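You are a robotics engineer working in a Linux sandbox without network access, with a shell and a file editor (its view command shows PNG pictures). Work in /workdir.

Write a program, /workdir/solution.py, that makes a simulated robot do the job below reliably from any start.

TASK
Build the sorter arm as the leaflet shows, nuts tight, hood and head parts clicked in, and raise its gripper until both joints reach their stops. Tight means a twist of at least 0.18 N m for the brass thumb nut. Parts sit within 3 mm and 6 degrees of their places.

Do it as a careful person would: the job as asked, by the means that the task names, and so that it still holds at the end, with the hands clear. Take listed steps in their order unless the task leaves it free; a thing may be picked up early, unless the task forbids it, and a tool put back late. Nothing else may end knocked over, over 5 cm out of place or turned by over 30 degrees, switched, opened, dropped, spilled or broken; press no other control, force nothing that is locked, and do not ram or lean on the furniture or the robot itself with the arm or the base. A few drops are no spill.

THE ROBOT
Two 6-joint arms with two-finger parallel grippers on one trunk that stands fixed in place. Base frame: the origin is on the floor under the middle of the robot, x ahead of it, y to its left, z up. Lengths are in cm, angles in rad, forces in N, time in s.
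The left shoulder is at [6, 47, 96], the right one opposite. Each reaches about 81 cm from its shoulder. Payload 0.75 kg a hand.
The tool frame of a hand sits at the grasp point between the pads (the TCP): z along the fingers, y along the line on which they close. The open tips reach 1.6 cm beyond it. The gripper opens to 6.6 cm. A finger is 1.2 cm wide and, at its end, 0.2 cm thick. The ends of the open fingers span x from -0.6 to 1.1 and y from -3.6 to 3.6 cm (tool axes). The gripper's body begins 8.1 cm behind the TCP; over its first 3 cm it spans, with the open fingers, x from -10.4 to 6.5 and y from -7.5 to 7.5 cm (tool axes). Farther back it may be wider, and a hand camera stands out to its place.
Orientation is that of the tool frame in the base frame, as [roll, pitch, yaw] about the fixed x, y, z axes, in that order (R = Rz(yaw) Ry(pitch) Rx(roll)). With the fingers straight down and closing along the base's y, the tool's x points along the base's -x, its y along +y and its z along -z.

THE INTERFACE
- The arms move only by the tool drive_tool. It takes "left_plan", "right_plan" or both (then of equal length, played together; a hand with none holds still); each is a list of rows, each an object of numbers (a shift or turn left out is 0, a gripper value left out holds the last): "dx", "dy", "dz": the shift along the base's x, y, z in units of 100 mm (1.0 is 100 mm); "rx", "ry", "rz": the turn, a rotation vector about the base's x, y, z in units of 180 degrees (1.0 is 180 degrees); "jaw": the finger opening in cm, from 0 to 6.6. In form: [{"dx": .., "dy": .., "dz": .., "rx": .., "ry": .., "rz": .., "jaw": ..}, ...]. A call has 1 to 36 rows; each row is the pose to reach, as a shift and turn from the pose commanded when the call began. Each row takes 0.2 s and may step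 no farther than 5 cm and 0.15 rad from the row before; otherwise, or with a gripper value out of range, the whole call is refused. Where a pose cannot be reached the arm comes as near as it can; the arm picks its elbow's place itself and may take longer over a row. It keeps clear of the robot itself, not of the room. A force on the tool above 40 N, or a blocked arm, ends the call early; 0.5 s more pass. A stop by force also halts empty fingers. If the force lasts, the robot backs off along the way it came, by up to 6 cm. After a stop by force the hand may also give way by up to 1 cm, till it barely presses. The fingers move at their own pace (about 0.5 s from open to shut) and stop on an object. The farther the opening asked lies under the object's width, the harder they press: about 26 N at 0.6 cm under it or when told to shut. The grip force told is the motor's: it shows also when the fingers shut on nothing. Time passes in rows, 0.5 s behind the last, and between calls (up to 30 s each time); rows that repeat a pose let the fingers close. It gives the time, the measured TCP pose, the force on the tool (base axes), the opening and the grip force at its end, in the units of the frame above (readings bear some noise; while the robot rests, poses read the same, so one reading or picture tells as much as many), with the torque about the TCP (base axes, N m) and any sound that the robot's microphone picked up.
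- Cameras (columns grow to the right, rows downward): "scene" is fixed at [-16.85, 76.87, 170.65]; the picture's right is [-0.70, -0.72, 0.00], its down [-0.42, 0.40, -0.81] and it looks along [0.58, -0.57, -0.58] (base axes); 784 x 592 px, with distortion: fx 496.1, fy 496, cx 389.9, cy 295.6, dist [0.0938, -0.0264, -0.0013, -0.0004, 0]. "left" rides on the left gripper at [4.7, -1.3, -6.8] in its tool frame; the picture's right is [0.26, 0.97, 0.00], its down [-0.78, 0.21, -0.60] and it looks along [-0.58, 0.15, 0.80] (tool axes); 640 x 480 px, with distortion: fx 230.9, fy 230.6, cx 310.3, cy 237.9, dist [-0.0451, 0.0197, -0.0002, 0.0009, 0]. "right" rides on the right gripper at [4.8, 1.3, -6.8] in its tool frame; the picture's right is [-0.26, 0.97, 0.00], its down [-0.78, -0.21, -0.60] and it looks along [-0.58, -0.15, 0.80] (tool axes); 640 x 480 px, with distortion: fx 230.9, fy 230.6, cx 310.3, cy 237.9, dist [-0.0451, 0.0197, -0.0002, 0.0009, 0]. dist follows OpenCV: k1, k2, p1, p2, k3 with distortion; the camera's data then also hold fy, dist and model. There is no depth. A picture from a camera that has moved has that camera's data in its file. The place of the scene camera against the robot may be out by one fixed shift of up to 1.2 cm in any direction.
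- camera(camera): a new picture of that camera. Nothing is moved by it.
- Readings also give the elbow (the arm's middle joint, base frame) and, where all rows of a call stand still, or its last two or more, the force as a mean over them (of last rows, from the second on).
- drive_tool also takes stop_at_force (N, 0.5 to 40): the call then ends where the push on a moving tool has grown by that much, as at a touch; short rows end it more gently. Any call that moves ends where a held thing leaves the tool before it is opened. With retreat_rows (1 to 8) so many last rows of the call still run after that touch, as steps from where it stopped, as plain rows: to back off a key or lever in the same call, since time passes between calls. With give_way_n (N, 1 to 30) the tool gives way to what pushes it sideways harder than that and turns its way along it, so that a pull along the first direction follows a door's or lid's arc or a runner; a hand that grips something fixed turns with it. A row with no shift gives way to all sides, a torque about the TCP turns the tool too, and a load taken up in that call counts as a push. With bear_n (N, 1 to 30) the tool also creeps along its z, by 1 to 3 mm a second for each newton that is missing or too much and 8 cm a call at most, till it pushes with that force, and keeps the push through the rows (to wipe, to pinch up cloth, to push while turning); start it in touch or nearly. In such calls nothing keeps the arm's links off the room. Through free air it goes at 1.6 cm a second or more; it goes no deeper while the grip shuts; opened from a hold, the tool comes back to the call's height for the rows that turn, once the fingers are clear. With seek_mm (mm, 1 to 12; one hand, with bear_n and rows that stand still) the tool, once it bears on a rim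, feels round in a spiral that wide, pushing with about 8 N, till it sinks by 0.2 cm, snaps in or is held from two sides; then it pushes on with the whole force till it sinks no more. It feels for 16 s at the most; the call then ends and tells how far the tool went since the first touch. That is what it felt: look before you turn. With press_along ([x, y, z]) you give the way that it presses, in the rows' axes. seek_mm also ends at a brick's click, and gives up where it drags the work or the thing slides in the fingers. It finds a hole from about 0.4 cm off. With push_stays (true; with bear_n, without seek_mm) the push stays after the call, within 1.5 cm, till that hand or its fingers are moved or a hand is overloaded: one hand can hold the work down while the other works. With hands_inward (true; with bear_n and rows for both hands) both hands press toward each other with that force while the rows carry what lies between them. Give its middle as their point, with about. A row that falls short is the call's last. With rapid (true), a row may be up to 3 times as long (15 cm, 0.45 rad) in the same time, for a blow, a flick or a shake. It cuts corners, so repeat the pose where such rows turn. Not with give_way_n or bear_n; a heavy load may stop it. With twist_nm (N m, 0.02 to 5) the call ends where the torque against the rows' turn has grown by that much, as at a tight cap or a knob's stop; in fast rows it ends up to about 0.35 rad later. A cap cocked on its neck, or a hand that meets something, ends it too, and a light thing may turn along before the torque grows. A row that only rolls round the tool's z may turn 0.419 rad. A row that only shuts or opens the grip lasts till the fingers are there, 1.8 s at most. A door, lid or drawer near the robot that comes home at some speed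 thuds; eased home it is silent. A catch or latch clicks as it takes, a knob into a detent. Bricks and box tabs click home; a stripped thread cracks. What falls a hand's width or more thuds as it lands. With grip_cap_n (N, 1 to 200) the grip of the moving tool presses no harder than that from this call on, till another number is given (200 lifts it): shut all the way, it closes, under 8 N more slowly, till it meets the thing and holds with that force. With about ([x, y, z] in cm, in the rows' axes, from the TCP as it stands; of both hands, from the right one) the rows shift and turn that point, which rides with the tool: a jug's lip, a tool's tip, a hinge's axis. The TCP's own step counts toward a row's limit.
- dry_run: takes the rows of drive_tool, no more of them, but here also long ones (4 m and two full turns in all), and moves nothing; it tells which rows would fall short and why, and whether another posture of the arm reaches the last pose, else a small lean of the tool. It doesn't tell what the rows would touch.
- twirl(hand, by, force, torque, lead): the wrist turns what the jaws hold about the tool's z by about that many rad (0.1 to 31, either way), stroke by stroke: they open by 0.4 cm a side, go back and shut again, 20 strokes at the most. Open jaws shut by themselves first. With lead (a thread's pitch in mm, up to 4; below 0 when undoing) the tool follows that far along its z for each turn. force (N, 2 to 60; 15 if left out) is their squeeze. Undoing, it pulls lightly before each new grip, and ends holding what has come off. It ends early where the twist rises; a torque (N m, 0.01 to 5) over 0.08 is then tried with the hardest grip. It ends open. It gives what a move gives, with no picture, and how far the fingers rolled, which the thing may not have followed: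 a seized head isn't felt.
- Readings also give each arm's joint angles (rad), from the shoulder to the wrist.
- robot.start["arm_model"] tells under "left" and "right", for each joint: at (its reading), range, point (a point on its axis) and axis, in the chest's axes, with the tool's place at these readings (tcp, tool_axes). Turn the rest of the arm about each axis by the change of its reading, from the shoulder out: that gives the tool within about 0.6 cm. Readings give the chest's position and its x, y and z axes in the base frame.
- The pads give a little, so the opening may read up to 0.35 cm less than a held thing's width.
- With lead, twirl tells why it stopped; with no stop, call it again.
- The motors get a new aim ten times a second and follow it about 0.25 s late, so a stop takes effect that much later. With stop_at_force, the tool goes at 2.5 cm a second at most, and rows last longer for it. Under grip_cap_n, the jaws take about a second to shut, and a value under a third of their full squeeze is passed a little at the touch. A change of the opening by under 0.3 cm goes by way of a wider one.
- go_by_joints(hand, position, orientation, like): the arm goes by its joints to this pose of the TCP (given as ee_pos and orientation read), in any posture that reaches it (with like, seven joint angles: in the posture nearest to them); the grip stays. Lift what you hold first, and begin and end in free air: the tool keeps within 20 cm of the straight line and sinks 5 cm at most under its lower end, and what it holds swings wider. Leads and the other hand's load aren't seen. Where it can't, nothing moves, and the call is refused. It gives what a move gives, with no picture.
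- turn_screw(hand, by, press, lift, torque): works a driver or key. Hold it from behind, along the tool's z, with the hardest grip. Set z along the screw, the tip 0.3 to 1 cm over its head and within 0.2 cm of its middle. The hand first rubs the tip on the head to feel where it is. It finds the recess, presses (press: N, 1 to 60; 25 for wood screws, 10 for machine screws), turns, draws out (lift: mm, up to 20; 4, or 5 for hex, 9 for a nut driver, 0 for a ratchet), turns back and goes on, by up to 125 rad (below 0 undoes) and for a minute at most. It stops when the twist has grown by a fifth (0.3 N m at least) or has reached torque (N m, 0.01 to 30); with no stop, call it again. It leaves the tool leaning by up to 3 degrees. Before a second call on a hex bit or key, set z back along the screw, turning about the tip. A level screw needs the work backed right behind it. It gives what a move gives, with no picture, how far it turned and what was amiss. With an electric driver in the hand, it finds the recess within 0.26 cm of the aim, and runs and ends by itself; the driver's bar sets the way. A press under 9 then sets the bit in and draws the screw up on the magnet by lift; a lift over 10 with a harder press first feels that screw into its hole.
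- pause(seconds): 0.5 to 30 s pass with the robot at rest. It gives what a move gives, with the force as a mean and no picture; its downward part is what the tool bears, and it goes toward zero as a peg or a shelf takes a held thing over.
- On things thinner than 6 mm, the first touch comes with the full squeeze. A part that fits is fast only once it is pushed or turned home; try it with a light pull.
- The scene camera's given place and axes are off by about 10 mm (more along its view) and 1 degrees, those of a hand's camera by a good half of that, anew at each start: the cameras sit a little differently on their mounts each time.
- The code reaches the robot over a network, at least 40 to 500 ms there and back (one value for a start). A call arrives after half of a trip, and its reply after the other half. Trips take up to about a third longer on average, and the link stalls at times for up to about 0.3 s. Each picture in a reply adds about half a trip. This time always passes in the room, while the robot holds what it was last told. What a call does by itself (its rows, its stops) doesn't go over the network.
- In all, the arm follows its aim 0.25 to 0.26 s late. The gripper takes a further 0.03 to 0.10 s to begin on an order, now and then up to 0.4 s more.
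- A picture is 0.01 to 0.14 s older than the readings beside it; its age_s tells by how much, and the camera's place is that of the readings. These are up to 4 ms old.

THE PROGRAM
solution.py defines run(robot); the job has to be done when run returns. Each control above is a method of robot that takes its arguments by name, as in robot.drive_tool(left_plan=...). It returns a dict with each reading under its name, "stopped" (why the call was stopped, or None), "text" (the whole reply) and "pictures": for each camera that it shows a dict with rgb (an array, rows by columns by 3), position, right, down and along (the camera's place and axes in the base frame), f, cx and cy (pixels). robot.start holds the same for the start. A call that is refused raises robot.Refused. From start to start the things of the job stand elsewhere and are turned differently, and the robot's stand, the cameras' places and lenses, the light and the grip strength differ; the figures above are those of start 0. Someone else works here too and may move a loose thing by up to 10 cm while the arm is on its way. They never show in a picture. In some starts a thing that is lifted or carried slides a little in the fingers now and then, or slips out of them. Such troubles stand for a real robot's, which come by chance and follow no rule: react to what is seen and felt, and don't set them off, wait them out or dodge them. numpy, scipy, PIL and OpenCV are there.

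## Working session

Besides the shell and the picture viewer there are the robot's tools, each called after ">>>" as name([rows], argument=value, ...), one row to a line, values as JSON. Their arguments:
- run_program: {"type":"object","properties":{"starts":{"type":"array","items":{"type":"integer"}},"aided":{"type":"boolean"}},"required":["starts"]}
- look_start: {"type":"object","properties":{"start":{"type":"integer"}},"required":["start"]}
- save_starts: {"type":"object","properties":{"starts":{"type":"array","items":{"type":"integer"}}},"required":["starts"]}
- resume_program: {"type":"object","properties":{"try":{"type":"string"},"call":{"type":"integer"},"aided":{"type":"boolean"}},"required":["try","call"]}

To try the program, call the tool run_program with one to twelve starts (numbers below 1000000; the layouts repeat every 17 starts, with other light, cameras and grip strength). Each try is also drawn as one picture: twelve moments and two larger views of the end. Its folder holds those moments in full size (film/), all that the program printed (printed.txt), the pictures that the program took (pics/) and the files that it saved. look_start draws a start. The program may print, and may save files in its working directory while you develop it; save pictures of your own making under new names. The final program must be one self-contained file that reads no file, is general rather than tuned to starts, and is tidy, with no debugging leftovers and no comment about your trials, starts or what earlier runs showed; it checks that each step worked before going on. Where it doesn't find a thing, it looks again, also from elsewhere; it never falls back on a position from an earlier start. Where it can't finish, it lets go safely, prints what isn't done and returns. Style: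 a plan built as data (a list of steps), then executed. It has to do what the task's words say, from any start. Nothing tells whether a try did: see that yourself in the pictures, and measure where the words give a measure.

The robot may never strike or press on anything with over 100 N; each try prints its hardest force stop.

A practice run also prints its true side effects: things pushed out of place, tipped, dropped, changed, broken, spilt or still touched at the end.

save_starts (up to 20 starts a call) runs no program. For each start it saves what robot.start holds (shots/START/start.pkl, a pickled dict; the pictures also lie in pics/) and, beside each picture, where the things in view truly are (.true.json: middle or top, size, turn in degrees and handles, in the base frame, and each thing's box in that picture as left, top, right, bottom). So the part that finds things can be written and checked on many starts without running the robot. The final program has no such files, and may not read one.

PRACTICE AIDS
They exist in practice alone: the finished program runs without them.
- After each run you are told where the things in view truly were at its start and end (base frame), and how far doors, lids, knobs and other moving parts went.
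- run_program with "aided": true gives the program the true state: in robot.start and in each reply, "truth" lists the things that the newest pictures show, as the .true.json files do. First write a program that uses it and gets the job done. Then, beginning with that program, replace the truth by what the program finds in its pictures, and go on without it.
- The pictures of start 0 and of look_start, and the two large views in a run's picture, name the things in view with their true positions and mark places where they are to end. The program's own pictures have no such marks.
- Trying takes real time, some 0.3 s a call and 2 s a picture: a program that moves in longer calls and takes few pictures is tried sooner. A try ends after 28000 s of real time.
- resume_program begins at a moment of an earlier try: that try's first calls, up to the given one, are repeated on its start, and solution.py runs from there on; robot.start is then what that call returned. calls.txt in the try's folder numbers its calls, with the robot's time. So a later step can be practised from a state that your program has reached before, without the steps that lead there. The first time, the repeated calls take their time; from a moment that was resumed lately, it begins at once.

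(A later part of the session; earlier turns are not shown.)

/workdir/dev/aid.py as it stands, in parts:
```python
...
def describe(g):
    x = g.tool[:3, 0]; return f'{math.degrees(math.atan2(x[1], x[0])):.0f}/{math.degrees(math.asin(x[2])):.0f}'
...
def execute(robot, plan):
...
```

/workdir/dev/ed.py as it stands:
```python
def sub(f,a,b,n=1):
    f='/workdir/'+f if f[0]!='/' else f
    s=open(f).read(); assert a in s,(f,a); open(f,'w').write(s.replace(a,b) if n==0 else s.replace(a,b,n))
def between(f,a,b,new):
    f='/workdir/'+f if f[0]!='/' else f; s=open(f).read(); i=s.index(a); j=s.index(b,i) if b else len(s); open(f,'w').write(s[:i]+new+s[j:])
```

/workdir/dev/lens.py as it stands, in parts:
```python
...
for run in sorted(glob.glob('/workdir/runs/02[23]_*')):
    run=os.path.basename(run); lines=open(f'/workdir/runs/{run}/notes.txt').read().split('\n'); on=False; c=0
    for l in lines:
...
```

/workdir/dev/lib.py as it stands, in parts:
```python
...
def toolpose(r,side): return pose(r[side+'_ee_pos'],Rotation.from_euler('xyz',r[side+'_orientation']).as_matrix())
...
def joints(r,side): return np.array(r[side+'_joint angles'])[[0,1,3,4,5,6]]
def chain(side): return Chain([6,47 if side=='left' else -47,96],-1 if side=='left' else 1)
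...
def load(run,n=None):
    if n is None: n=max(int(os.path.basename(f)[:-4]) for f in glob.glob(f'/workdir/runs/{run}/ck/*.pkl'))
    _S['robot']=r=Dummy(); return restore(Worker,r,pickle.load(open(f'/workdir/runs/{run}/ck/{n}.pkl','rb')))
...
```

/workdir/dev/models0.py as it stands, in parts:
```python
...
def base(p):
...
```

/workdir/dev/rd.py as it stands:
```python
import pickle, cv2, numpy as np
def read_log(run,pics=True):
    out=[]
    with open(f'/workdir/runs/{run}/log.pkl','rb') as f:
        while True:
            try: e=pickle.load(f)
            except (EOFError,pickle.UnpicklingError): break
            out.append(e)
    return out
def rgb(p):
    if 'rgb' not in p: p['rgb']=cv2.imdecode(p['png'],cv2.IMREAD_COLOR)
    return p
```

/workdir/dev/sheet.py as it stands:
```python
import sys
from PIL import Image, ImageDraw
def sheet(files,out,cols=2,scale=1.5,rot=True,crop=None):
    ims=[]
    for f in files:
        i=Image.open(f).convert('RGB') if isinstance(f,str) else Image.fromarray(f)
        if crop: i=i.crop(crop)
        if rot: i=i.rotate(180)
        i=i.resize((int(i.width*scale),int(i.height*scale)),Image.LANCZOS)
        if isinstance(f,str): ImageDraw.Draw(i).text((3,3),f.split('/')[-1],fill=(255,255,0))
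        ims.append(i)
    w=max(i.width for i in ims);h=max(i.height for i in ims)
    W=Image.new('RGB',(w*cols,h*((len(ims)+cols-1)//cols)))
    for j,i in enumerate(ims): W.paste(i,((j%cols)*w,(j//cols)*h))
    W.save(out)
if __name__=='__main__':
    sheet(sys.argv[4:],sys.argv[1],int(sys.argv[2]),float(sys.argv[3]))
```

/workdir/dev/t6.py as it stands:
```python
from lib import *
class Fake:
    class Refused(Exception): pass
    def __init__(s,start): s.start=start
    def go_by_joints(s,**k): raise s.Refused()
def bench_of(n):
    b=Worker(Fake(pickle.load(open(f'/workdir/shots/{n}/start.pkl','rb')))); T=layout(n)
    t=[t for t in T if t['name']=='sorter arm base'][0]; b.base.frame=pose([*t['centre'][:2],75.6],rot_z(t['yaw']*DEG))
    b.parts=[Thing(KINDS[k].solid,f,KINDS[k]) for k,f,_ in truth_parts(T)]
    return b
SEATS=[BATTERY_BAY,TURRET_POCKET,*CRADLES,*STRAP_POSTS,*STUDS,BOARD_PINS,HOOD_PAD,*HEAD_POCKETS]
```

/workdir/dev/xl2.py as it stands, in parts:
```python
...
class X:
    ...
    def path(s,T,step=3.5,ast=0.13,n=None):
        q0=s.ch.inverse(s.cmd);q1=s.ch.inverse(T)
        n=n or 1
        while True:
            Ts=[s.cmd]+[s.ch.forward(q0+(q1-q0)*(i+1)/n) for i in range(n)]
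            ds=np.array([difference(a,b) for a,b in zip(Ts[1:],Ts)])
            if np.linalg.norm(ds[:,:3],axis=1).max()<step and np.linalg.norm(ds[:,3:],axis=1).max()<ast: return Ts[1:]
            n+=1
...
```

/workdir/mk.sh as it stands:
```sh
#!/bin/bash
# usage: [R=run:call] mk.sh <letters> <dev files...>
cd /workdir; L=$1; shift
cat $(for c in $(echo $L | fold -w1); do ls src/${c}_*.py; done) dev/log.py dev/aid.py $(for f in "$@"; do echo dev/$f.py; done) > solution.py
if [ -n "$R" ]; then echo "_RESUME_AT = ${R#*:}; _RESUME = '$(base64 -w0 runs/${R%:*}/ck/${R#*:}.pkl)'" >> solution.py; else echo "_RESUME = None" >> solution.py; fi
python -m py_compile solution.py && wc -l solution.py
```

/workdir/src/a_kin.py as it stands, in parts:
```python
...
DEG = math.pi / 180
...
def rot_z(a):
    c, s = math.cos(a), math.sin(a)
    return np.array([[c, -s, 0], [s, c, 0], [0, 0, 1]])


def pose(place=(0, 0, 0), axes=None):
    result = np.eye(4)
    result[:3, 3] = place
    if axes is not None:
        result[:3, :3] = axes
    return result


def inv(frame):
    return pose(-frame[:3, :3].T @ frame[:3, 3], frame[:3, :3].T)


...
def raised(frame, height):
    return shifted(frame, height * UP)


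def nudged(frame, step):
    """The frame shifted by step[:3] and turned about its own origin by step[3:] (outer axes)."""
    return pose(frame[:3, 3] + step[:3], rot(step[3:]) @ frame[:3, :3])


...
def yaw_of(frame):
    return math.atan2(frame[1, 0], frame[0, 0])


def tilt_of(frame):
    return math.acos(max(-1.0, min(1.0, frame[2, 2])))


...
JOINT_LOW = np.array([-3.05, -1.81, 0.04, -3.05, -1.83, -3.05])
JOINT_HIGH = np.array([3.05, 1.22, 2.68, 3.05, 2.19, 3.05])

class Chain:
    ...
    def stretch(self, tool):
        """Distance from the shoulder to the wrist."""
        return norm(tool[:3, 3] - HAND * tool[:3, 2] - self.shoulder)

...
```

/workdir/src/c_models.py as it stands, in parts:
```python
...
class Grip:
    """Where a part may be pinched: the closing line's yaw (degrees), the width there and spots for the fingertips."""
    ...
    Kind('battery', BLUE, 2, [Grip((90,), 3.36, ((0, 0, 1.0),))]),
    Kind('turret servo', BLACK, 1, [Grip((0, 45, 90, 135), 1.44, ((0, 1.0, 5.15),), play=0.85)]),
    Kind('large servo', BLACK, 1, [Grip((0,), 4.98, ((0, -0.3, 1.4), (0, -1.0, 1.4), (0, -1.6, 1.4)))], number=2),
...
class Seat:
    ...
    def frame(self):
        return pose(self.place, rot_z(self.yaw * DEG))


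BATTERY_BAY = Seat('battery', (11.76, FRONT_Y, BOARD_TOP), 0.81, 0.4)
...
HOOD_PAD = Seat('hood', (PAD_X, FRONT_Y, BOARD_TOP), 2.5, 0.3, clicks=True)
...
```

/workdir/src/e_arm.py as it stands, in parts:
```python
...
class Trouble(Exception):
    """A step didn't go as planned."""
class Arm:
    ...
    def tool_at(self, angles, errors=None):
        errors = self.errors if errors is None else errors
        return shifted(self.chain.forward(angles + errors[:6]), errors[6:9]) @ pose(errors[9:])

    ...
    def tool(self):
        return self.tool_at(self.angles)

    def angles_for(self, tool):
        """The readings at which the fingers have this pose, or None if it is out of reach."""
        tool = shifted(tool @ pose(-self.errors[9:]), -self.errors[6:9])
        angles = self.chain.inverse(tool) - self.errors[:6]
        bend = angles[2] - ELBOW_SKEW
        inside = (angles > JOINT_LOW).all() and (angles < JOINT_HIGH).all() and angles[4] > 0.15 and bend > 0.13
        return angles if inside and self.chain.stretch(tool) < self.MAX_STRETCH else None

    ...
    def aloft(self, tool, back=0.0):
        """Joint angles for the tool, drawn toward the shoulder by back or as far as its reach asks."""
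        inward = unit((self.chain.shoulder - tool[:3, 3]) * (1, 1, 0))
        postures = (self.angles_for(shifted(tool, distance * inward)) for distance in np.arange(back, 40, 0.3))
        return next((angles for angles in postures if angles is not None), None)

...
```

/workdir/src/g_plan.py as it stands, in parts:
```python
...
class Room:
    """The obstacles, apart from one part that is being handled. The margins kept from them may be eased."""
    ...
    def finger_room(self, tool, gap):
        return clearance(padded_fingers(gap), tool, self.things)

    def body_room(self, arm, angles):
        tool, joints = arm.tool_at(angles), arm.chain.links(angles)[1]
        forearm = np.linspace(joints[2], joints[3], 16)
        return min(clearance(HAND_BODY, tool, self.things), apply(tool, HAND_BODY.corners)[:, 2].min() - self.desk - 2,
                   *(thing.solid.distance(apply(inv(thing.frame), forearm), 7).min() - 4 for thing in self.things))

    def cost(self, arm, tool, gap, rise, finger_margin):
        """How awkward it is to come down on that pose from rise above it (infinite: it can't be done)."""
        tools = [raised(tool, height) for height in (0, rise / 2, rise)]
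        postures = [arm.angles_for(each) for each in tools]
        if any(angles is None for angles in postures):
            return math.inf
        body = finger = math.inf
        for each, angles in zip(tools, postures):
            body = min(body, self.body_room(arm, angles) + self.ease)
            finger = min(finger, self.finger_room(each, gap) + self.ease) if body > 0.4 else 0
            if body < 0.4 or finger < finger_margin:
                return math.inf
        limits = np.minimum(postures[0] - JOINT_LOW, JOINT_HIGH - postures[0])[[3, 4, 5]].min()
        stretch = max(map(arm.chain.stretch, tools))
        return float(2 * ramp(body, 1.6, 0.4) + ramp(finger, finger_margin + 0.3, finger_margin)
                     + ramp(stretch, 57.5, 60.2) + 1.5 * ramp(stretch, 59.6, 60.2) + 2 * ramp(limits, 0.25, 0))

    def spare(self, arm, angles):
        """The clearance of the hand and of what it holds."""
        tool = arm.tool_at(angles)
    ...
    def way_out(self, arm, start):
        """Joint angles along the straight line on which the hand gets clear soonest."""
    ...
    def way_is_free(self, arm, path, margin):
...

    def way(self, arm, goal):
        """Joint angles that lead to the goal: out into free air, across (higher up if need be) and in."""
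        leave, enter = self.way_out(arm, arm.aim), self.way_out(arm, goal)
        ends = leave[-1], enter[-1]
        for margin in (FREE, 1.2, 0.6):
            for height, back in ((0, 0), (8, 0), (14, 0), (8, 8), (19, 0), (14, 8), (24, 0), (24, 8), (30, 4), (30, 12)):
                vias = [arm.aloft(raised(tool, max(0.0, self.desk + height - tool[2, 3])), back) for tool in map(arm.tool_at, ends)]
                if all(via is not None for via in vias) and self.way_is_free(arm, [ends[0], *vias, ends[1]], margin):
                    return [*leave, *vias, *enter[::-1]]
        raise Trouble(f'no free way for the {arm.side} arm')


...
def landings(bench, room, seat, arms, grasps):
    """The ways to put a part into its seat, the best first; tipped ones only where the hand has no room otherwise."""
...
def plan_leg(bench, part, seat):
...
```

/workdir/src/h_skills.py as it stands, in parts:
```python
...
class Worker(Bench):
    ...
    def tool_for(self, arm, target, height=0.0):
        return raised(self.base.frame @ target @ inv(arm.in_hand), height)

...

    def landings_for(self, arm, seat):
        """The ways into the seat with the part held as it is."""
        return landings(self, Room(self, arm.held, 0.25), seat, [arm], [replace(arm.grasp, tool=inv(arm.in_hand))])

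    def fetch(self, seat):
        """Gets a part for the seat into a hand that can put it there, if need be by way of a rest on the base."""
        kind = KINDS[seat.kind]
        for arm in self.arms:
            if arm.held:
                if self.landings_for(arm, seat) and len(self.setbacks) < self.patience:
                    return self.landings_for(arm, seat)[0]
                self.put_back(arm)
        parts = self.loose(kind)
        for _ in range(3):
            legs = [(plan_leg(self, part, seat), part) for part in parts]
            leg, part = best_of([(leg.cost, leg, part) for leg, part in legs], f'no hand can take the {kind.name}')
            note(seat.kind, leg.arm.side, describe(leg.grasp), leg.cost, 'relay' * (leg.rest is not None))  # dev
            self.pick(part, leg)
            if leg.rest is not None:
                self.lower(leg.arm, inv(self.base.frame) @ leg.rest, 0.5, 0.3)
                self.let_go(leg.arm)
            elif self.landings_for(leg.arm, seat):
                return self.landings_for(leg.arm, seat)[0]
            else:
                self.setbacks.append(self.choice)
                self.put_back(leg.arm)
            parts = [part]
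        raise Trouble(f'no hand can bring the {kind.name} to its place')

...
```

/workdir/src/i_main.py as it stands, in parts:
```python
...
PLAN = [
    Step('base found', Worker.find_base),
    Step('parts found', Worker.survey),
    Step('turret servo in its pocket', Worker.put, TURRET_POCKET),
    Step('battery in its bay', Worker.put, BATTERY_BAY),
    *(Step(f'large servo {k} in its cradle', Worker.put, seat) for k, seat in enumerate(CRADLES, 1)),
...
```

```bash
cd /workdir; sed -n 312,362p runs/024_start110/notes.txt | cut -c1-150; for r in runs/02[234]*; do echo "$r $(awk '/wrist servo (right|left)/{p=1; printf "%s %s ", $4,$5} /wrist camera (right|left)/{p=0} p && /touch|push|snap|held 0/{printf "%s ", $0}' $r/notes.txt | sed -E 's/[0-9]+ +touch [^[]*\[([^]]*)\] T\[([^]]*)\] (F-?[0-9]+)/(\1 T\2 \3)/g; s/[0-9]+ +push ([0-9.]+) \[[^ ]* [^ ]* ([^]]*)\] \[[^]]*\]/P\2/g; s/[0-9]+ +! +heard=//g; s/[0-9]+ +held [^]]*\]/g/g' | cut -c1-250)"; done
```

```text
748   push 0.40 [-2.40 2.80 9.60] [2.3 -0.2 1.4|-0.1 -0.5 -0.2]
749 MARK 15 step
749 wrist servo right 180/25 1.88 
754  turn 0.95 0.61 49.63 18.52
758  at 0.97 [0.8 1.4 -0.1|-0.2 0.5 -0.4]
758  turn 0.97 0.64 60.56 23.69
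761  held 0.99 [-0.2 -0.1 0.3|0.0 -0.1 0.4] -0.12
761 MARK 15 held
763   see 0.80 0.92 [2.6 1.8 22.8|0.3 0.1 0.1] T[2.2 0.1 23.0|t0 0.0] F0
765   see 0.73 0.88 [-0.3 -0.3 13.3|-0.2 0.3 -0.2] T[-0.8 -1.8 13.0|t1 -1.0] F1
768   touch 0.74 0.76 [-0.7 0.7 1.3|-0.3 -0.3 -0.3] T[-0.8 -0.8 1.0|t1 0.0] F4
769   push 0.40 [-2.00 -3.30 11.00] [0.7 0.3 0.2|0.1 0.3 -0.2]
770   push 0.80 [-2.20 -4.60 13.10] [0.7 0.4 0.0|0.3 0.2 -0.2]
771   push 1.20 [-4.60 -6.60 14.50] [1.0 1.0 -0.9|0.5 0.1 -0.2]
772   push 1.60 [-7.40 -9.40 13.70] [1.1 1.0 -1.0|0.5 -0.0 -0.2]
773   push 2.00 [-4.20 -6.40 14.90] [1.0 2.7 -3.8|1.0 -0.3 -0.2]
774   push 2.40 [-4.70 -7.40 18.40] [0.9 3.8 -6.5|1.4 -0.5 0.0]
775   push 2.80 [-7.40 -9.90 18.80] [1.0 3.8 -6.7|1.6 -0.5 0.0]
776   push 3.20 [-8.10 -9.40 21.20] [1.0 3.9 -6.8|1.7 -0.6 -0.0]
780  done 0.84 [-0.3 -0.2 1.1|-0.1 0.1 -0.8] T[-0.8 -0.8 1.0|t0 0.0]
780 MARK 16 step
780 press wrist servo right 20.05
784   push 0.40 [-4.40 -4.80 13.40] [-0.0 0.7 3.9|0.2 -0.3 -0.0]
785   push 0.80 [-4.80 -5.90 15.40] [0.0 0.7 3.9|0.5 -0.6 -0.1]
786   push 1.20 [-8.20 -9.70 18.20] [0.2 0.7 3.8|0.5 -0.6 -0.1]
787   push 1.60 [-10.20 -11.00 20.20] [0.3 0.6 3.7|0.8 -0.9 -0.2]
788   push 2.00 [-12.50 -13.40 25.80] [0.4 0.6 3.6|0.9 -1.0 -0.1]
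789   push 2.40 [-15.10 -16.60 29.10] [0.6 0.7 3.5|1.0 -1.2 -0.1]
790 press hood left 19.92
795   push 0.40 [-4.50 4.30 10.80] [-0.1 0.6 2.2|0.0 -0.1 -0.2]
796   push 0.80 [-6.60 6.90 16.80] [0.7 -0.2 1.6|-0.0 -0.4 -0.2]
797   push 1.20 [-7.60 8.40 20.20] [1.9 -1.4 1.8|-0.4 -0.8 -0.3]
798   push 1.60 [-8.20 9.40 23.80] [2.8 -2.8 1.7|-0.7 -1.1 -0.3]
799   push 2.00 [-10.60 12.10 27.80] [3.6 -3.1 1.7|-1.0 -1.4 -0.1]
800   push 2.40 [-11.10 11.90 31.90] [4.5 -4.7 1.7|-1.3 -1.7 -0.2]
801 TROUBLE wrist servo clicked in the wrist servo does not click in
801 MARK 16 trouble
802 press wrist servo right 20.18
809   push 0.40 [-4.70 -4.80 14.00] [1.2 -0.1 4.0|0.4 -0.3 0.2]
810   push 0.80 [-7.30 -8.40 16.60] [1.4 -0.1 3.8|0.4 -0.4 0.1]
811   push 1.20 [-8.90 -9.30 18.50] [1.3 -0.3 3.8|0.7 -0.7 0.1]
812   push 1.60 [-11.20 -13.60 21.10] [1.5 -0.2 3.7|0.8 -0.7 0.1]
813   push 2.00 [-11.50 -13.10 24.70] [1.6 -0.2 3.7|1.0 -1.0 -0.0]
814   push 2.40 [-15.70 -17.10 29.00] [1.7 -0.1 3.6|1.1 -1.0 -0.0]
815 press hood left 19.94
820   push 0.40 [-1.80 2.80 11.10] [1.4 -1.4 1.9|0.0 -0.4 0.1]
821   push 0.80 [-5.80 6.20 16.30] [1.5 -1.5 1.8|0.1 -0.6 -0.0]
822   push 1.20 [-5.60 7.60 21.20] [2.8 -2.5 1.7|-0.4 -1.0 -0.1]
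823   push 1.60 [-6.90 8.40 24.80] [3.8 -3.6 1.5|-0.7 -1.2 0.0]
824   push 2.00 [-9.00 10.60 28.20] [4.7 -4.8 1.5|-0.9 -1.6 -0.1]
825 TROUBLE wrist servo clicked in the wrist servo does not click in
runs/022_start100 
runs/022_start101 right 180/3 g -0.12 548    !  head pan, tilt=[0.037, 1.063] heard=snap (1.6 -0.3 0.7|-0.0 -4.3 -0.1 T0.2 0.1 0.0|t1 0.0 F5) 
runs/022_start102 right 90/40 g -0.14 snap (-1.5 -0.1 0.5|0.7 0.8 -0.2 T-1.0 0.0 0.0|t2 0.0 F10) 
runs/022_start103 
runs/022_start104 right 180/3 g -0.14 (-1.2 0.2 6.5|-0.4 0.7 -0.3 T-1.0 2.0 5.0|t2 1.0 F11) snap (0.5 -0.6 1.0|-0.1 -1.2 -0.2 T0.0 1.0 0.0|t1 1.0 F9) 
runs/022_start105 
runs/022_start106 right -0/0 g -0.12 snap (-0.4 -0.0 0.2|0.2 1.4 0.1 T-1.0 0.0 0.0|t1 0.0 F6) 
runs/022_start107 right 180/20 g -0.10 (0.1 1.1 6.1|-0.4 -0.3 0.1 T-1.6 1.1 6.0|t4 1.0 F6) (0.1 0.9 6.1|-0.5 -0.1 -0.1 T-1.5 0.1 6.0|t4 0.0 F5) (1.2 0.5 4.2|-0.4 0.2 -0.1 T0.5 0.3 4.0|t4 0.0 F8) snap 
runs/023_start119 right 90/40 g -0.13 (-0.5 0.2 1.5|0.2 -0.2 -0.2 T-1.0 0.0 1.0|t1 0.0 F5) snap P6.10 
runs/023_start121 right 180/3 g -0.09 snap (-0.7 0.4 1.2|0.1 -0.1 -0.5 T-1.0 0.0 0.0|t0 0.0 F11) 
runs/023_start124 right 90/40 g -0.12 snap (-0.0 -0.1 0.3|0.2 0.2 -0.1 T-1.0 0.0 0.0|t0 0.0 F8) 
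runs/023_start125 right 90/20 g -0.12 snap (-0.2 -0.4 -0.4|-0.3 0.0 0.0 T0.0 0.0 0.0|t0 0.0 F7) 
runs/023_start134 right -0/0 g -0.12 (1.0 0.1 -0.1|-0.0 -0.2 0.1 T1.5 -0.2 0.0|t1 -0.0 F7) left -0/0 g -0.13 snap (-0.2 -0.1 0.0|0.0 0.2 0.3 T-0.4 -0.1 0.0|t1 0.0 F14) 
runs/023_start135 right 180/3 g -0.13 39    !  head pan, tilt=[0.059, 1.103] heard=snap (-0.4 0.1 0.7|-0.0 0.3 -0.1 T0.0 0.0 0.0|t1 0.0 F8) 
runs/024_start108 right 90/40 g -0.12 snap (-0.1 0.2 0.4|0.1 -0.2 -0.4 T-1.0 1.0 0.0|t0 1.0 F7) 
runs/024_start109 right -0/-3 g -0.09 778    !  head pan, tilt=[0.033, 0.883] heard=snap (-0.1 -0.1 0.0|0.0 -0.1 -0.2 T-1.0 -1.0 0.0|t1 0.0 F11) 
runs/024_start110 right 180/25 g -0.12 (-0.7 0.7 1.3|-0.3 -0.3 -0.3 T-0.8 -0.8 1.0|t1 0.0 F4) P11.00 P13.10 P14.50 P13.70 P14.90 P18.40 P18.80 P21.20 servo right P13.40 P15.40 P18.20 P20.20 P25.80 P29.10 P10.80 P16.80 P20.20 P23.80 P27.80 P31.90 servo right P14.00 P16
runs/024_start111 right -0/0 g -0.12 snap (-0.3 0.0 -0.2|-0.1 0.0 -0.5 T-1.0 0.0 0.0|t1 0.0 F4) 
runs/024_start112 right 180/15 g -0.09 (-1.2 1.1 6.0|0.3 -0.4 0.1 T-1.0 1.0 6.0|t0 0.0 F10) snap (-0.5 0.0 1.2|-0.1 -0.1 -0.2 T0.0 0.0 0.0|t0 0.0 F9) 
runs/024_start113 
runs/024_start114 
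runs/024_start115 right 180/15 g -0.11 snap (-0.4 0.0 0.1|-0.3 0.7 0.2 T-0.8 0.2 0.0|t0 1.0 F9) 
runs/024_start116 
runs/024_start136 right 90/40 g -0.14 snap (-0.1 0.8 -0.2|0.6 0.1 -0.5 T-0.8 -0.8 0.0|t0 0.0 F7) 
runs/024_start141 right 180/20 g -0.12 snap (2.0 0.5 0.8|0.8 -4.1 0.3 T0.2 -0.9 0.0|t0 1.0 F5) 
runs/024_start151 
```

```bash
cd /workdir; sed -n 10,20p runs/024_start151/notes.txt | cut -c1-150; cd dev; python - <<'E'
from lib import *
b=load('024_start151',58); arm=b.arms[1]; room=Room(b,arm.held)
print(b.base.frame[:3,3],yaw_of(b.base.frame)/DEG, arm.tool[:3,3], arm.aim)
part=arm.held; part.frame=b.origin; arm.held=None
leg=plan_leg(b,part,BATTERY_BAY); arm.held=part
print(leg.cost,describe(leg.grasp),leg.rest[:3,3],yaw_of(leg.rest)/DEG)
goal=arm.angles_for(b.tool_for(arm,inv(b.base.frame)@leg.rest,2.0)); print(goal)
leave,enter=room.way_out(arm,arm.aim),room.way_out(arm,goal)
print(len(leave),len(enter),[round(room.spare(arm,a),2) for a in leave],[round(room.spare(arm,a),2) for a in enter])
ends=leave[-1],enter[-1]
for height, back in ((0, 0), (8, 0), (14, 0), (8, 8), (19, 0), (14, 8), (24, 0), (24, 8), (30, 4), (30, 12)):
    vias = [arm.aloft(raised(tool, max(0.0, b.desk + height - tool[2, 3])), back) for tool in map(arm.tool_at, ends)]
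    print(height,back,[None if v is None else v.round(2).tolist() for v in vias])
    if all(v is not None for v in vias): print([round(room.spare(arm,a),1) for a in np.linspace(*vias,12)])
E
```

```text
34   see 0.63 0.63 [-0.4 2.4 31.6|0.2 0.3 0.0] T[1.1 2.4 33.0|t0 0.0] F-1
38   see 0.64 0.62 [0.4 0.6 25.9|0.1 -0.1 -0.2] T[1.3 0.5 27.0|t0 0.0] F2
45   touch 0.53 0.32 [1.4 -0.7 -1.3|-0.3 -0.9 0.3] T[1.4 -0.5 0.0|t0 0.0] F13
49  done 0.56 [0.6 -0.6 -1.0|0.1 -0.0 0.3] T[1.4 -0.5 0.0|t0 0.0]
49 MARK 3 step
49 battery right 180/30 7.87 relay
55  at 0.94 [-0.2 -0.2 -0.3|-0.1 -0.3 0.1]
58  held 1.00 [0.1 -0.0 -0.0|-0.0 0.1 -0.1] -0.04
58 TROUBLE battery in its bay no free way for the right arm
58 MARK 3 trouble
65 battery right -0/30 7.88 relay
[35.31  5.02 75.6 ] 82.49716657487886 [ 28.5  -48.77  81.61] [-0.22  0.27  2.25  0.21  1.07  0.23]
7.863374640911985 180/30 [29.81 13.82 77.09] -157.50282761643032
[ 1.34  1.06  0.73 -0.46  1.03 -2.04]
1 2 [2.5] [np.float64(1.05), np.float64(2.04)]
0 0 [[-0.22, 0.27, 2.25, 0.21, 1.07, 0.23], [1.34, 1.06, 0.69, -0.46, 1.07, -2.05]]
[2.5, np.float64(1.5), np.float64(0.4), np.float64(0.7), np.float64(-0.7), np.float64(-0.5), np.float64(0.4), np.float64(0.6), np.float64(-1.5), np.float64(-1.0), np.float64(-1.2), np.float64(2.0)]
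8 0 [[-0.22, 0.23, 2.25, 0.2, 1.12, 0.24], [1.34, 1.06, 0.69, -0.46, 1.07, -2.05]]
[2.5, 2.5, np.float64(1.6), np.float64(1.5), np.float64(0.2), np.float64(-0.4), np.float64(0.9), np.float64(1.5), np.float64(-1.6), np.float64(-1.2), np.float64(-1.1), np.float64(2.0)]
14 0 [[-0.22, 0.07, 2.19, 0.19, 1.33, 0.28], [1.34, 1.01, 0.58, -0.43, 1.21, -2.13]]
[2.5, 2.5, 2.5, 2.5, 2.5, 2.5, 2.5, 2.5, np.float64(1.9), np.float64(0.2), np.float64(-1.0), np.float64(0.3)]
8 8 [[-0.28, 0.05, 2.54, 0.18, 1.02, 0.18], [1.36, 0.72, 1.35, -0.57, 0.8, -1.84]]
[2.5, 2.5, 2.5, np.float64(2.3), np.float64(1.9), np.float64(0.6), np.float64(-0.3), np.float64(1.0), np.float64(-0.2), np.float64(-2.0), np.float64(-2.0), np.float64(-0.2)]
19 0 [[-0.22, -0.03, 2.12, 0.19, 1.5, 0.31], [1.35, 0.98, 0.48, -0.41, 1.34, -2.18]]
[2.5, 2.5, 2.5, 2.5, 2.5, 2.5, 2.5, 2.5, 2.5, np.float64(0.8), np.float64(-0.8), np.float64(2.1)]
14 8 [[-0.28, -0.16, 2.47, 0.16, 1.28, 0.23], [1.36, 0.63, 1.3, -0.51, 0.92, -1.94]]
[2.5, 2.5, 2.5, 2.5, 2.5, 2.5, 2.5, 2.5, np.float64(1.1), np.float64(-0.7), np.float64(-0.8), np.float64(-0.2)]
24 0 [[-0.22, -0.1, 2.02, 0.19, 1.67, 0.34], [1.35, 0.9, 0.46, -0.41, 1.42, -2.22]]
[2.5, 2.5, 2.5, 2.5, 2.5, 2.5, 2.5, 2.5, 2.5, 2.5, np.float64(0.5), np.float64(2.3)]
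24 8 [[-0.28, -0.36, 2.27, 0.16, 1.69, 0.29], [1.36, 0.55, 1.1, -0.44, 1.17, -2.08]]
[2.5, 2.5, 2.5, 2.5, 2.5, 2.5, 2.5, 2.5, 2.5, 2.5, np.float64(2.2), np.float64(-0.2)]
30 4 [[-0.25, -0.28, 1.99, 0.19, 1.87, 0.35], [1.35, 0.8, 0.45, -0.41, 1.53, -2.26]]
[2.5, 2.5, 2.5, 2.5, 2.5, 2.5, 2.5, 2.5, 2.5, 2.5, 2.5, np.float64(2.0)]
30 12 [[-0.32, -0.54, 2.2, 0.15, 1.94, 0.28], [1.38, 0.38, 1.17, -0.43, 1.26, -2.11]]
[2.5, 2.5, 2.5, 2.5, 2.5, 2.5, 2.5, 2.5, 2.5, 2.5, 2.5, np.float64(-1.5)]
```

```bash
cd /workdir; grep -h "robot's body\|out of reach\|own body" runs/02*/notes.txt | cut -c1-330 | head; sed -n 214,240p runs/024_start108/notes.txt | cut -c1-140; cd dev; python - <<'E'
from lib import *
import collections
for e in read_log('024_start108'):
    r=e['r']
    if 447<=e['n']<=456 and 'right_ee_pos' in r:
        T=toolpose(r,'right'); print(e['n'],joints(r,'right'),T[:3,3],T[:3,2],T[:3,0],round(chain('right').stretch(T),1))
H=[]
for run in sorted(glob.glob('/workdir/runs/02[234]*')):
    for e in read_log(os.path.basename(run)):
        for s in ('left','right'):
            if s+'_plan' in e['kw']: H.append((round(chain(s).stretch(toolpose(e['r'],s)),1),run[-9:],e['n'],s,joints(e['r'],s).round(2).tolist(),'out of reach' in e['r']['text']))
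H.sort(); seen=set()
for h in H:
    if h[1] not in seen and h[0]<30: seen.add(h[1]); print(h)
E
```

```text
872    !  // left hand out of reach, approached as far as the arm can: row 31 (row 31: the arm would meet the robot's body; short by 0.4 cm and 0.017 rad)
166    !  // left hand out of reach, approached as far as the arm can: row 11 (row 11: the arm would meet the robot's body; short by 0.5 cm and 0.0 rad)
171    !  // left hand out of reach, approached as far as the arm can: row 10 (row 10: the arm would meet the robot's body; short by 1.3 cm and 0.0 rad)
176    !  // left hand out of reach, approached as far as the arm can: row 10 (row 10: the arm would meet the robot's body; short by 1.7 cm and 0.0 rad)
181    !  // left hand out of reach, approached as far as the arm can: row 11 (row 11: the arm would meet the robot's body; short by 0.5 cm and 0.0 rad)
186    !  // left hand out of reach, approached as far as the arm can: row 10 (row 10: the arm would meet the robot's body; short by 0.3 cm and 0.0 rad)
191    !  // left hand out of reach, approached as far as the arm can: row 11 (row 11: the arm would meet the robot's body; short by 3.1 cm and 0.0 rad)
196    !  // left hand out of reach, approached as far as the arm can: row 10 (row 10: the arm would meet the robot's body; short by 1.1 cm and 0.0 rad)
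201    !  // left hand out of reach, approached as far as the arm can: row 10 (row 10: the arm would meet the robot's body; short by 0.4 cm and 0.0 rad)
435    !  // right hand out of reach, approached as far as the arm can: row 1 (row 1: the arm would meet the robot's body; short by 0.6 cm and 0.0 rad)
427 servo board right 90/30 2.08 
432  turn 0.92 0.77 90.58 61.36
435    !  // right hand out of reach, approached as far as the arm can: row 1 (row 1: the arm would meet the robot's body; short by 0.6 cm a
437  at 0.90 [8.1 2.6 -12.6|-0.7 -0.1 0.2]
438    !  // right hand out of reach, approached as far as the arm can: row 1 (row 1: the arm would meet the robot's body; short by 0.7 cm a
440  at 0.86 [9.8 2.0 -12.1|0.3 0.6 0.3]
442    !  // right hand out of reach, approached as far as the arm can: row 1 (row 1: the arm would meet the robot's body; short by 0.7 cm a
444  at 0.89 [8.6 2.7 -13.3|-0.8 0.3 0.2]
444  turn 0.89 0.68 78.20 41.97
445  gap -1.80
446 TROUBLE servo board on its pins the fingers did not close on the servo board
446 MARK 12 trouble
447 servo board right 90/35 3.04 
450    !  // right hand out of reach, approached as far as the arm can: row 2 (row 2: the arm would meet the robot's body; short by 0.7 cm a
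452  turn 0.86 0.70 66.47 42.28
453    !  // right hand out of reach, approached as far as the arm can: row 1 (row 1: the arm would meet the robot's body; short by 0.4 cm a
454 TROUBLE servo board on its pins the right arm fell short
454 MARK 12 trouble
455 servo board right -90/-30 3.27 
459  turn 0.74 0.52 81.96 28.41
461  at 0.71 [-0.6 0.3 1.4|1.3 0.4 -3.3]
461  turn 0.71 0.61 58.01 40.70
464  held 0.86 [1.4 -0.4 -0.3|0.1 -0.1 2.0] -0.04
464 MARK 12 held
466   see 0.84 0.80 [-3.3 -1.0 23.5|-0.1 0.9 0.1] T[-3.9 -2.0 24.0|t0 -1.0] F1
470   see 0.68 0.77 [-1.0 -1.6 10.2|-0.1 0.1 0.5] T[-0.9 -2.0 11.0|t1 0.0] F1
473   touch 0.67 0.77 [0.7 0.4 0.3|0.4 -0.4 0.1] T[0.1 0.0 1.0|t1 -1.0] F7
448 [ 0.69  0.05  2.66 -1.57  0.49 -1.09] [ 33.15 -36.75  82.36] [ 0.58 -0.13 -0.8 ] [0.81 0.14 0.57] 20.2
450 [ 0.7   0.09  2.66 -1.64  0.5  -1.  ] [ 33.09 -36.71  81.51] [ 0.58 -0.13 -0.8 ] [0.81 0.14 0.57] 20.2
451 [ 0.7   0.09  2.66 -1.64  0.5  -1.  ] [ 33.09 -36.69  81.52] [ 0.59 -0.13 -0.8 ] [0.81 0.14 0.57] 20.2
453 [ 0.7   0.11  2.65 -1.67  0.5  -0.99] [ 33.25 -36.54  81.39] [ 0.59 -0.13 -0.8 ] [0.81 0.15 0.57] 20.3
454 [ 0.7   0.11  2.65 -1.67  0.5  -0.99] [ 33.27 -36.53  81.39] [ 0.59 -0.13 -0.8 ] [0.81 0.15 0.57] 20.3
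456 [ 0.67  0.04  2.61 -1.26  0.47  1.71] [ 32.85 -36.92  82.27] [ 0.5  -0.16 -0.85] [-0.86 -0.14 -0.48] 21.6
(20.1, '_start101', 347, 'left', [0.17, 0.13, 2.66, -0.04, 0.48, -0.07], False)
(20.2, '_start108', 448, 'right', [0.69, 0.05, 2.66, -1.57, 0.49, -1.09], False)
(20.8, '_start134', 181, 'left', [-1.01, 0.32, 2.64, 0.76, 1.61, -1.56], True)
(23.2, '_start124', 113, 'right', [0.7, 0.51, 2.55, -2.7, 1.49, 1.49], False)
(24.1, '_start115', 744, 'right', [1.2, 0.51, 2.52, -2.28, 1.45, 1.6], False)
(25.1, '_start125', 160, 'right', [1.24, 0.52, 2.48, -2.29, 1.46, 1.48], False)
(25.2, '_start100', 163, 'left', [0.62, -0.91, 2.48, -0.11, 1.37, 0.62], False)
(25.3, '_start135', 72, 'right', [0.22, 0.18, 2.48, 0.07, 0.5, -1.07], False)
(26.0, '_start111', 265, 'left', [0.42, 0.24, 2.45, -0.01, 0.47, 0.03], False)
(27.2, '_start116', 135, 'left', [0.01, -0.72, 2.41, -0.02, 1.2, 0.06], False)
(27.6, '_start109', 130, 'left', [-0.1, 0.22, 2.39, 0.02, 0.53, -0.61], False)
(27.6, '_start151', 19, 'right', [0.34, -0.7, 2.39, -0.06, 1.22, 0.34], False)
(28.2, '_start114', 54, 'right', [0.49, -0.67, 2.37, -0.16, 1.19, 0.5], False)
(28.6, '_start136', 664, 'right', [0.41, 0.28, 2.35, -1.38, 0.61, -0.8], False)
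(28.8, '_start102', 594, 'right', [0.41, 0.29, 2.35, -1.38, 0.62, -0.8], False)
(29.0, '_start119', 29, 'right', [0.4, 0.37, 2.34, -1.46, 0.59, -0.7], False)
(29.2, '_start110', 357, 'left', [0.2, 0.14, 2.33, -0.05, 0.66, -0.01], False)
(29.4, '_start106', 120, 'left', [-0.06, 0.25, 2.32, -0.04, 0.58, -0.1], False)
(29.7, '_start104', 330, 'left', [0.18, 0.26, 2.31, 0.08, 0.59, -0.05], False)
```

```bash
cd /workdir; cp -r src src_bak5; cat dev/t9.py; cd dev; python - <<'E'
from ed import *
sub('src/a_kin.py','1.22, 2.68,','1.22, 2.6,')
sub('src/c_models.py',"""[Grip((0, 45, 90, 135), 1.44, ((0, 1.0, 5.15),), play=0.85)]),""","""[Grip((0,), 1.98, ((0, -0.5, 2.0),)), Grip((90,), 5.4, ((0, 0, 1.6),)),
                                    Grip((0, 45, 90, 135), 1.44, ((0, 1.0, 5.15),), cost=4.0, play=0.85)]),""")
between('src/g_plan.py',"        body = finger = math.inf\n","        stretch = max(map","""        body = finger = math.inf
        for each, angles in zip(tools, postures):
            body = min(body, self.body_room(arm, angles) + self.ease)
            finger = min(finger, self.finger_room(each, gap) + self.ease) if body > 0.4 else 0
            if body < 0.4 or finger < finger_margin:
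                return math.inf
        for share in (0.12, 0.25, 0.37, 0.75):
            if finger_margin <= finger < 0.8:
                finger = min(finger, self.finger_room(raised(tool, share * rise), gap) + self.ease)
        if finger < finger_margin:
            return math.inf
        limits = np.minimum(postures[0] - JOINT_LOW, JOINT_HIGH - postures[0])[2:].min()
""")
E
time python t9.py 0 1 2 2>&1 | cut -c1-200
```

```text
from t6 import *
ORDER=[TURRET_POCKET,BATTERY_BAY]+SEATS[2:]
for n in map(int,sys.argv[1:]):
    b=bench_of(n); t0=time.time(); print(n,end=' ')
    for seat in ORDER:
        k=KINDS[seat.kind]; P=b.loose(k); s=seat.kind[:2]+seat.kind[-2:]
        if not P: print(s,'absent',end=' | '); continue
        p=P[0]
        try:
            for i in range(3):
                t=time.time(); l,p=best_of([(l.cost,l,p) for l,p in [(plan_leg(b,p,seat),p) for p in P]],'none'); P=[p]; s+=f' {l.arm.side[0]}{describe(l.grasp)}={l.cost:.1f}'+(f'[{time.time()-t:.0f}s]' if time.time()-t>8 else '')
                if l.rest is None: break
                p.frame=l.rest; r=inv(b.base.frame)@l.rest; s+=f'>({r[0,3]:.0f},{r[1,3]:.0f})'
            p.frame=b.base.frame@seat.frame; p.seat=seat
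            if seat.threaded: a,ax=plan_spin(b,p); s+=f' spin {a.side[0]}{tilt_of(pose(axes=ax@DOWN))/DEG:.0f}'
            if seat.clicks: a,g=plan_press(b,p); s+=f' press {a.side[0]}{tilt_of(g@pose(axes=DOWN))/DEG:.0f}'
        except Trouble as e: s+=' FAIL '+str(e)
        print(s,end=' | '); p.frame=b.base.frame@seat.frame; p.seat=seat
    try:
        a,ax=plan_lift(b); print('lift',a.side[0],ax[:,2],ax[2,1].round(),end=' ')
    except Trouble as e: print('FAIL',e)
    print(f'{time.time()-t0:.0f}s')
0 tuvo r-90/-10=4.5>(12,-6) l180/-20=1.6 | bary r-0/-10=2.3 | lavo l90/-3=2.1 | lavo l90/3=0.7 | stap l-0/20=1.5 | stap l-0/0=1.2 | thut l-0/0=0.3 spin l0 | thut l-0/0=0.3 spin l0 | serd r180/20=4.6>(
1 tuvo r-90/0=5.2>(12,-6) l180/-35=3.2 | bary r-0/-3=1.6 | lavo l-90/10=3.6 | lavo l90/3=0.7 | stap l-0/30=1.9 | stap l-0/0=1.1 | thut l30/3=1.2 spin l3 | thut l-0/0=0.2 spin l0 | serd r90/35=1.6 | ho
2 tuvo r-0/30=4.4>(-9,-5) l180/-20=1.1 | bary r-0/-3=1.7 | lavo l-90/6=3.4 | lavo l90/3=0.8 | stap l-0/20=1.4 | stap l-0/0=1.0 | thut l-0/0=0.5 spin l0 | thut l-0/0=0.0 spin l0 | serd r90/25=1.1 | hoo
real	0m44.130s
user	0m44.221s
sys	0m0.068s
```

```bash
cd /workdir/dev; (python t9.py 0 1 2 3 4 5 6 7 8 > /tmp/a.txt 2>&1 &  python t9.py 9 10 11 12 13 14 15 16 > /tmp/b.txt 2>&1; wait); cat /tmp/a.txt /tmp/b.txt | awk -F'|' '{print $1 "|" $2 "|" $9 "|" $10 "|" $11 "|" $NF}' | cut -c1-260; grep -c FAIL /tmp/a.txt /tmp/b.txt
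```

```text
0 tuvo r-90/-10=4.5>(12,-6) l180/-20=1.6 | bary r-0/-10=2.3 | serd r180/20=4.6>(12,-6) l90/25=1.4 | hood r180/30=4.8 press l20 | wrvo r90/40=2.2 press r30 | lift r [-0.26  0.96 -0.09] -1.0 16s
1 tuvo r-90/0=5.2>(12,-6) l180/-35=3.2 | bary r-0/-3=1.6 | serd r90/35=1.6 | hood r180/30=4.7 press l20 | wrvo r90/40=1.9 press r20 | lift r [ 0.    0.98 -0.17] -1.0 14s
2 tuvo r-0/30=4.4>(-9,-5) l180/-20=1.1 | bary r-0/-3=1.7 | serd r90/25=1.1 | hood r180/30=4.6 press r20 | wrvo r180/3=1.1 press r0 | lift r [-1.    0.   -0.09] 1.0 16s
3 tuvo r-90/0=4.2>(12,-6) l180/-30=2.3 | bary r-0/-3=1.7 | serd r90/25=1.1 | hood r180/30=4.7 press l20 | wrvo r90/-20=4.8>(12,-6) r180/20=1.9 press r10 | lift r [ 0.    0.98 -0.17] -1.0 19s
4 tuvo r90/0=3.5>(12,-6) l180/-20=1.5 | bary r-0/-3=1.7 | serd r180/0=3.4>(12,-6) r90/25=1.0 | hood r180/30=4.5 press l20 | wrvo r-0/0=1.2 press r0 | lift r [-1.    0.   -0.09] 1.0 19s
5 tuvo r90/20=8.4>(2,-6) l90/30=5.6 | bary r-0/-3=1.5 | serd r-0/0=3.2>(12,-6) r90/25=1.0 | hood r180/30=4.6 press r20 | wrvo r180/20=1.7 press r10 | lift r [-0.96  0.26 -0.09] 1.0 16s
6 tuvo r90/0=3.4>(12,-6) l180/-20=1.2 | bary r-0/-3=1.6 | serd r-90/0=3.0>(12,-6) l90/25=1.1 | hood r180/30=4.7 press l20 | wrvo r90/40=1.9 press r10 | lift r [-0.5   0.86 -0.09] -1.0 19s
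7 tuvo r-90/0=3.2>(12,-6) l180/-20=1.5 | bary r-0/-3=1.7 | serd r90/25=0.9 | hood r-0/-30=4.7 press l20 | wrvo r-0/-3=1.3 press r0 | lift r [-1.    0.   -0.09] 1.0 17s
8 tuvo r180/0=4.1>(12,-6) l180/-20=1.3 | bary r-0/-3=1.6 | serd r90/40=2.4 | hood r180/30=4.7 press l20 | wrvo r180/25=1.9 press r20 | lift r [-0.25  0.95 -0.17] -1.0 16s
9 tuvo r-90/0=5.6>(12,-6) l-0/45=3.9 | bary r-0/-3=1.6 | serd r90/25=1.0 | hood r180/30=4.6 press l20 | wrvo r-0/0=1.1 press r0 | lift r [-1.    0.   -0.09] 1.0 23s
10 tuvo r90/0=4.4>(12,-6) l180/-30=2.3 | bary r-0/-3=1.7 | serd r90/25=1.0 | hood r180/30=4.6 press l20 | wrvo r180/15=1.4 press r10 | lift r [ 0.    0.98 -0.17] -1.0 16s
11 tuvo r90/20=8.5>(2,-6) l90/30=5.6 | bary r-0/-3=1.7 | serd r-0/0=3.3>(12,-6) r90/25=1.0 | hood r180/30=4.6 press r20 | wrvo r180/15=1.8 press r10 | lift r [-0.96  0.26 -0.09] 1.0 15s
12 tuvo r-0/30=4.3>(-9,-4) l180/-20=1.1 | bary r-0/-3=1.6 | serd r-0/20=3.6>(12,-6) r90/20=1.3 | hood r180/30=4.7 press r20 | wrvo r-0/0=1.2 press r0 | lift r [-1.    0.   -0.09] 1.0 22s
13 tuvo r-90/0=3.3>(12,-6) l180/-20=1.2 | bary r-0/-3=1.6 | serd r-0/0=3.0>(12,-6) l90/25=1.1 | hood r180/30=4.7 press l20 | wrvo r180/15=1.6 press r10 | lift r [-0.5   0.86 -0.09] -1.0 22s
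14 tuvo r-90/0=3.3>(12,-6) l180/-20=1.2 | bary r-0/-3=1.5 | serd r90/30=1.7 | hood r180/30=4.7 press l20 | wrvo r180/15=1.5 press r10 | lift r [-0.5   0.86 -0.09] -1.0 18s
15 tuvo r180/-20=3.3 | bary r180/30=7.9>(8,7) l-0/-25=4.1 | serd r-90/0=7.8>(-9,7) l90/15=3.1 | hood r-0/30=8.4[13s]>(8,5) l180/30=4.8 press l10 | wrvo r90/0=3.0>(-9,7) l-0/0=1.4 press l0 | lift l [-0.96  0.26 -0.09] -1.0 79s
16 tuvo r-90/-10=3.8>(12,-6) l180/-20=1.3 | bary r-0/-3=1.7 | serd r90/25=1.0 | hood r180/30=4.5 press l20 | wrvo r-0/0=1.3 press r0 | lift r [-0.96 -0.26 -0.09] 1.0 22s
/tmp/a.txt:0
/tmp/b.txt:0
```

```bash
cd /workdir/dev; python - <<'E'
from lib import *
for run,n in (('024_start115',492),('024_start110',None),('024_start108',None),('024_start136',None),('024_start111',None),('024_start141',None),('024_start109',None)):
    if n is None:
        n=[int(l.split()[0]) for l in open(f'/workdir/runs/{run}/notes.txt') if 'MARK 13 held' in l][0]
    b=load(run,n); arm=b.arms[1]
    for ease in (0,0.12,0.25):
        L=landings(b,Room(b,arm.held,ease),HOOD_PAD,[arm],[replace(arm.grasp,tool=inv(arm.in_hand))])
        print(run,ease,[(round(l.cost,1),round(tilt_of(l.cant)/DEG)) for l in L])
E
```

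```text
024_start115 0 [(np.float64(4.6), 7), (np.float64(4.7), 10)]
024_start115 0.12 [(np.float64(4.0), 7), (np.float64(4.4), 4), (np.float64(4.5), 10)]
024_start115 0.25 [(np.float64(3.8), 4), (np.float64(3.8), 7), (np.float64(4.3), 10)]
024_start110 0 [(np.float64(4.7), 10), (np.float64(4.8), 7)]
024_start110 0.12 [(np.float64(4.2), 7), (np.float64(4.5), 10), (np.float64(4.6), 4)]
024_start110 0.25 [(np.float64(3.9), 7), (np.float64(4.0), 4), (np.float64(4.3), 10)]
024_start108 0 [(np.float64(4.5), 7), (np.float64(4.6), 10)]
024_start108 0.12 [(np.float64(4.1), 7), (np.float64(4.4), 10)]
024_start108 0.25 [(np.float64(3.8), 7), (np.float64(4.1), 4), (np.float64(4.3), 10)]
024_start136 0 [(np.float64(4.8), 7), (np.float64(5.0), 10)]
024_start136 0.12 [(np.float64(4.6), 7), (np.float64(4.8), 10), (np.float64(5.1), 4)]
024_start136 0.25 [(np.float64(4.4), 7), (np.float64(4.4), 4), (np.float64(4.6), 10)]
024_start111 0 [(np.float64(4.3), 7), (np.float64(4.6), 10)]
024_start111 0.12 [(np.float64(4.0), 7), (np.float64(4.4), 10)]
024_start111 0.25 [(np.float64(3.8), 7), (np.float64(3.9), 4), (np.float64(4.3), 10)]
024_start141 0 [(np.float64(4.5), 4), (np.float64(4.7), 7), (np.float64(5.2), 10)]
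024_start141 0.12 [(np.float64(3.9), 4), (np.float64(4.5), 7), (np.float64(5.0), 10)]
024_start141 0.25 [(np.float64(3.7), 4), (np.float64(4.0), 0), (np.float64(4.2), 7), (np.float64(4.8), 10)]
024_start109 0 [(np.float64(4.5), 4), (np.float64(4.7), 7), (np.float64(5.0), 10)]
024_start109 0.12 [(np.float64(3.9), 4), (np.float64(4.5), 7), (np.float64(4.8), 10)]
024_start109 0.25 [(np.float64(3.7), 4), (np.float64(4.2), 7), (np.float64(4.8), 10)]
```

```bash
cd /workdir/dev; python - <<'E'
from ed import *
sub('src/g_plan.py',"""                    return [*leave, *vias, *enter[::-1]]
        raise Trouble(f'no free way for the {arm.side} arm')
""","""                    return [*leave, *vias, *enter[::-1]]
        return [*leave, *self.detour(arm, *ends), *enter[::-1]]
""")
sub('src/g_plan.py',"""    def way(self, arm, goal):""","""    def detour(self, arm, start, goal):
        \"\"\"Grows a tree of free moves from either end till the two can be joined.\"\"\"
        chance, trees = np.random.default_rng(0), ([[start]], [[goal]])
        for count in range(600):
            own, other = trees[count % 2], trees[1 - count % 2]
            branch = own[chance.integers(len(own) // 2, len(own))]
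            via = arm.angles_for(nudged(arm.tool_at(branch[-1]), chance.normal((0, 0, 3, 0, 0, 0), (3, 3, 3, 0.12, 0.12, 0.2))))
            if via is not None and self.spare(arm, via) > 1.2 and self.way_is_free(arm, [branch[-1], via], 1.0):
                own.append(branch + [via])
                if self.way_is_free(arm, [via, other[-1][-1]], 1.0):
                    return trees[0][-1] + trees[1][-1][::-1]
        raise Trouble(f'no free way for the {arm.side} arm')

    def way(self, arm, goal):""")
between('src/h_skills.py','    def landings_for(self, arm, seat):','    def fetch(','''    def landings_for(self, arm, seat):
        """The ways into the seat with the part held as it is; with eased margins only if there are none without."""
        grasp = replace(arm.grasp, tool=inv(arm.in_hand))
        return next(filter(None, (landings(self, Room(self, arm.held, ease), seat, [arm], [grasp]) for ease in (0, 0.12, 0.25))), [])

''')
E
python - <<'E'
from lib import *
for n in (58,74,94,140,156):
    b=load('024_start151',n); arm=b.arms[1]; room=Room(b,arm.held)
    part=arm.held; part.frame=b.origin; arm.held=None
    rest=b.base.frame@pose((8,6.6,1.5),rot_z(120*DEG)); arm.held=part
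    goal=arm.angles_for(b.tool_for(arm,inv(b.base.frame)@rest,2.0))
    if goal is None: print('none'); continue
    t=time.time()
    try:
        w=room.way(arm,goal); print(n,len(w),round(time.time()-t,1),[arm.tool_at(a)[:3,3].round().tolist() for a in w])
    except Trouble as e: print(n,e,time.time()-t)
E
cat > p4.py <<'E'


def run(robot):
    execute(robot, PLAN[:4])
E
cd ..; ./mk.sh abcdefghi p4
```

```text
58 14 2.9 [[28.0, -49.0, 82.0], [28.0, -49.0, 82.0], [29.0, -49.0, 87.0], [29.0, -51.0, 87.0], [30.0, -55.0, 90.0], [26.0, -59.0, 94.0], [28.0, -60.0, 93.0], [24.0, -58.0, 98.0], [27.0, 6.0, 103.0], [26.0, 10.0, 97.0], [26.0, 11.0, 87.0], [29.0, 14.0, 83.0], [29.0, 14.0, 83.0], [29.0, 14.0, 82.0]]
none
94 14 2.9 [[28.0, -48.0, 82.0], [28.0, -48.0, 82.0], [29.0, -49.0, 87.0], [29.0, -51.0, 87.0], [30.0, -55.0, 90.0], [26.0, -59.0, 94.0], [28.0, -59.0, 93.0], [23.0, -57.0, 98.0], [27.0, 6.0, 103.0], [26.0, 10.0, 97.0], [26.0, 11.0, 87.0], [29.0, 14.0, 83.0], [29.0, 14.0, 83.0], [29.0, 14.0, 82.0]]
none
156 14 3.0 [[30.0, -53.0, 82.0], [30.0, -53.0, 82.0], [30.0, -54.0, 86.0], [30.0, -56.0, 87.0], [31.0, -60.0, 90.0], [27.0, -64.0, 94.0], [29.0, -64.0, 93.0], [25.0, -62.0, 98.0], [28.0, 6.0, 103.0], [27.0, 10.0, 97.0], [26.0, 11.0, 87.0], [29.0, 14.0, 83.0], [29.0, 14.0, 83.0], [29.0, 14.0, 82.0]]
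2362 solution.py
```

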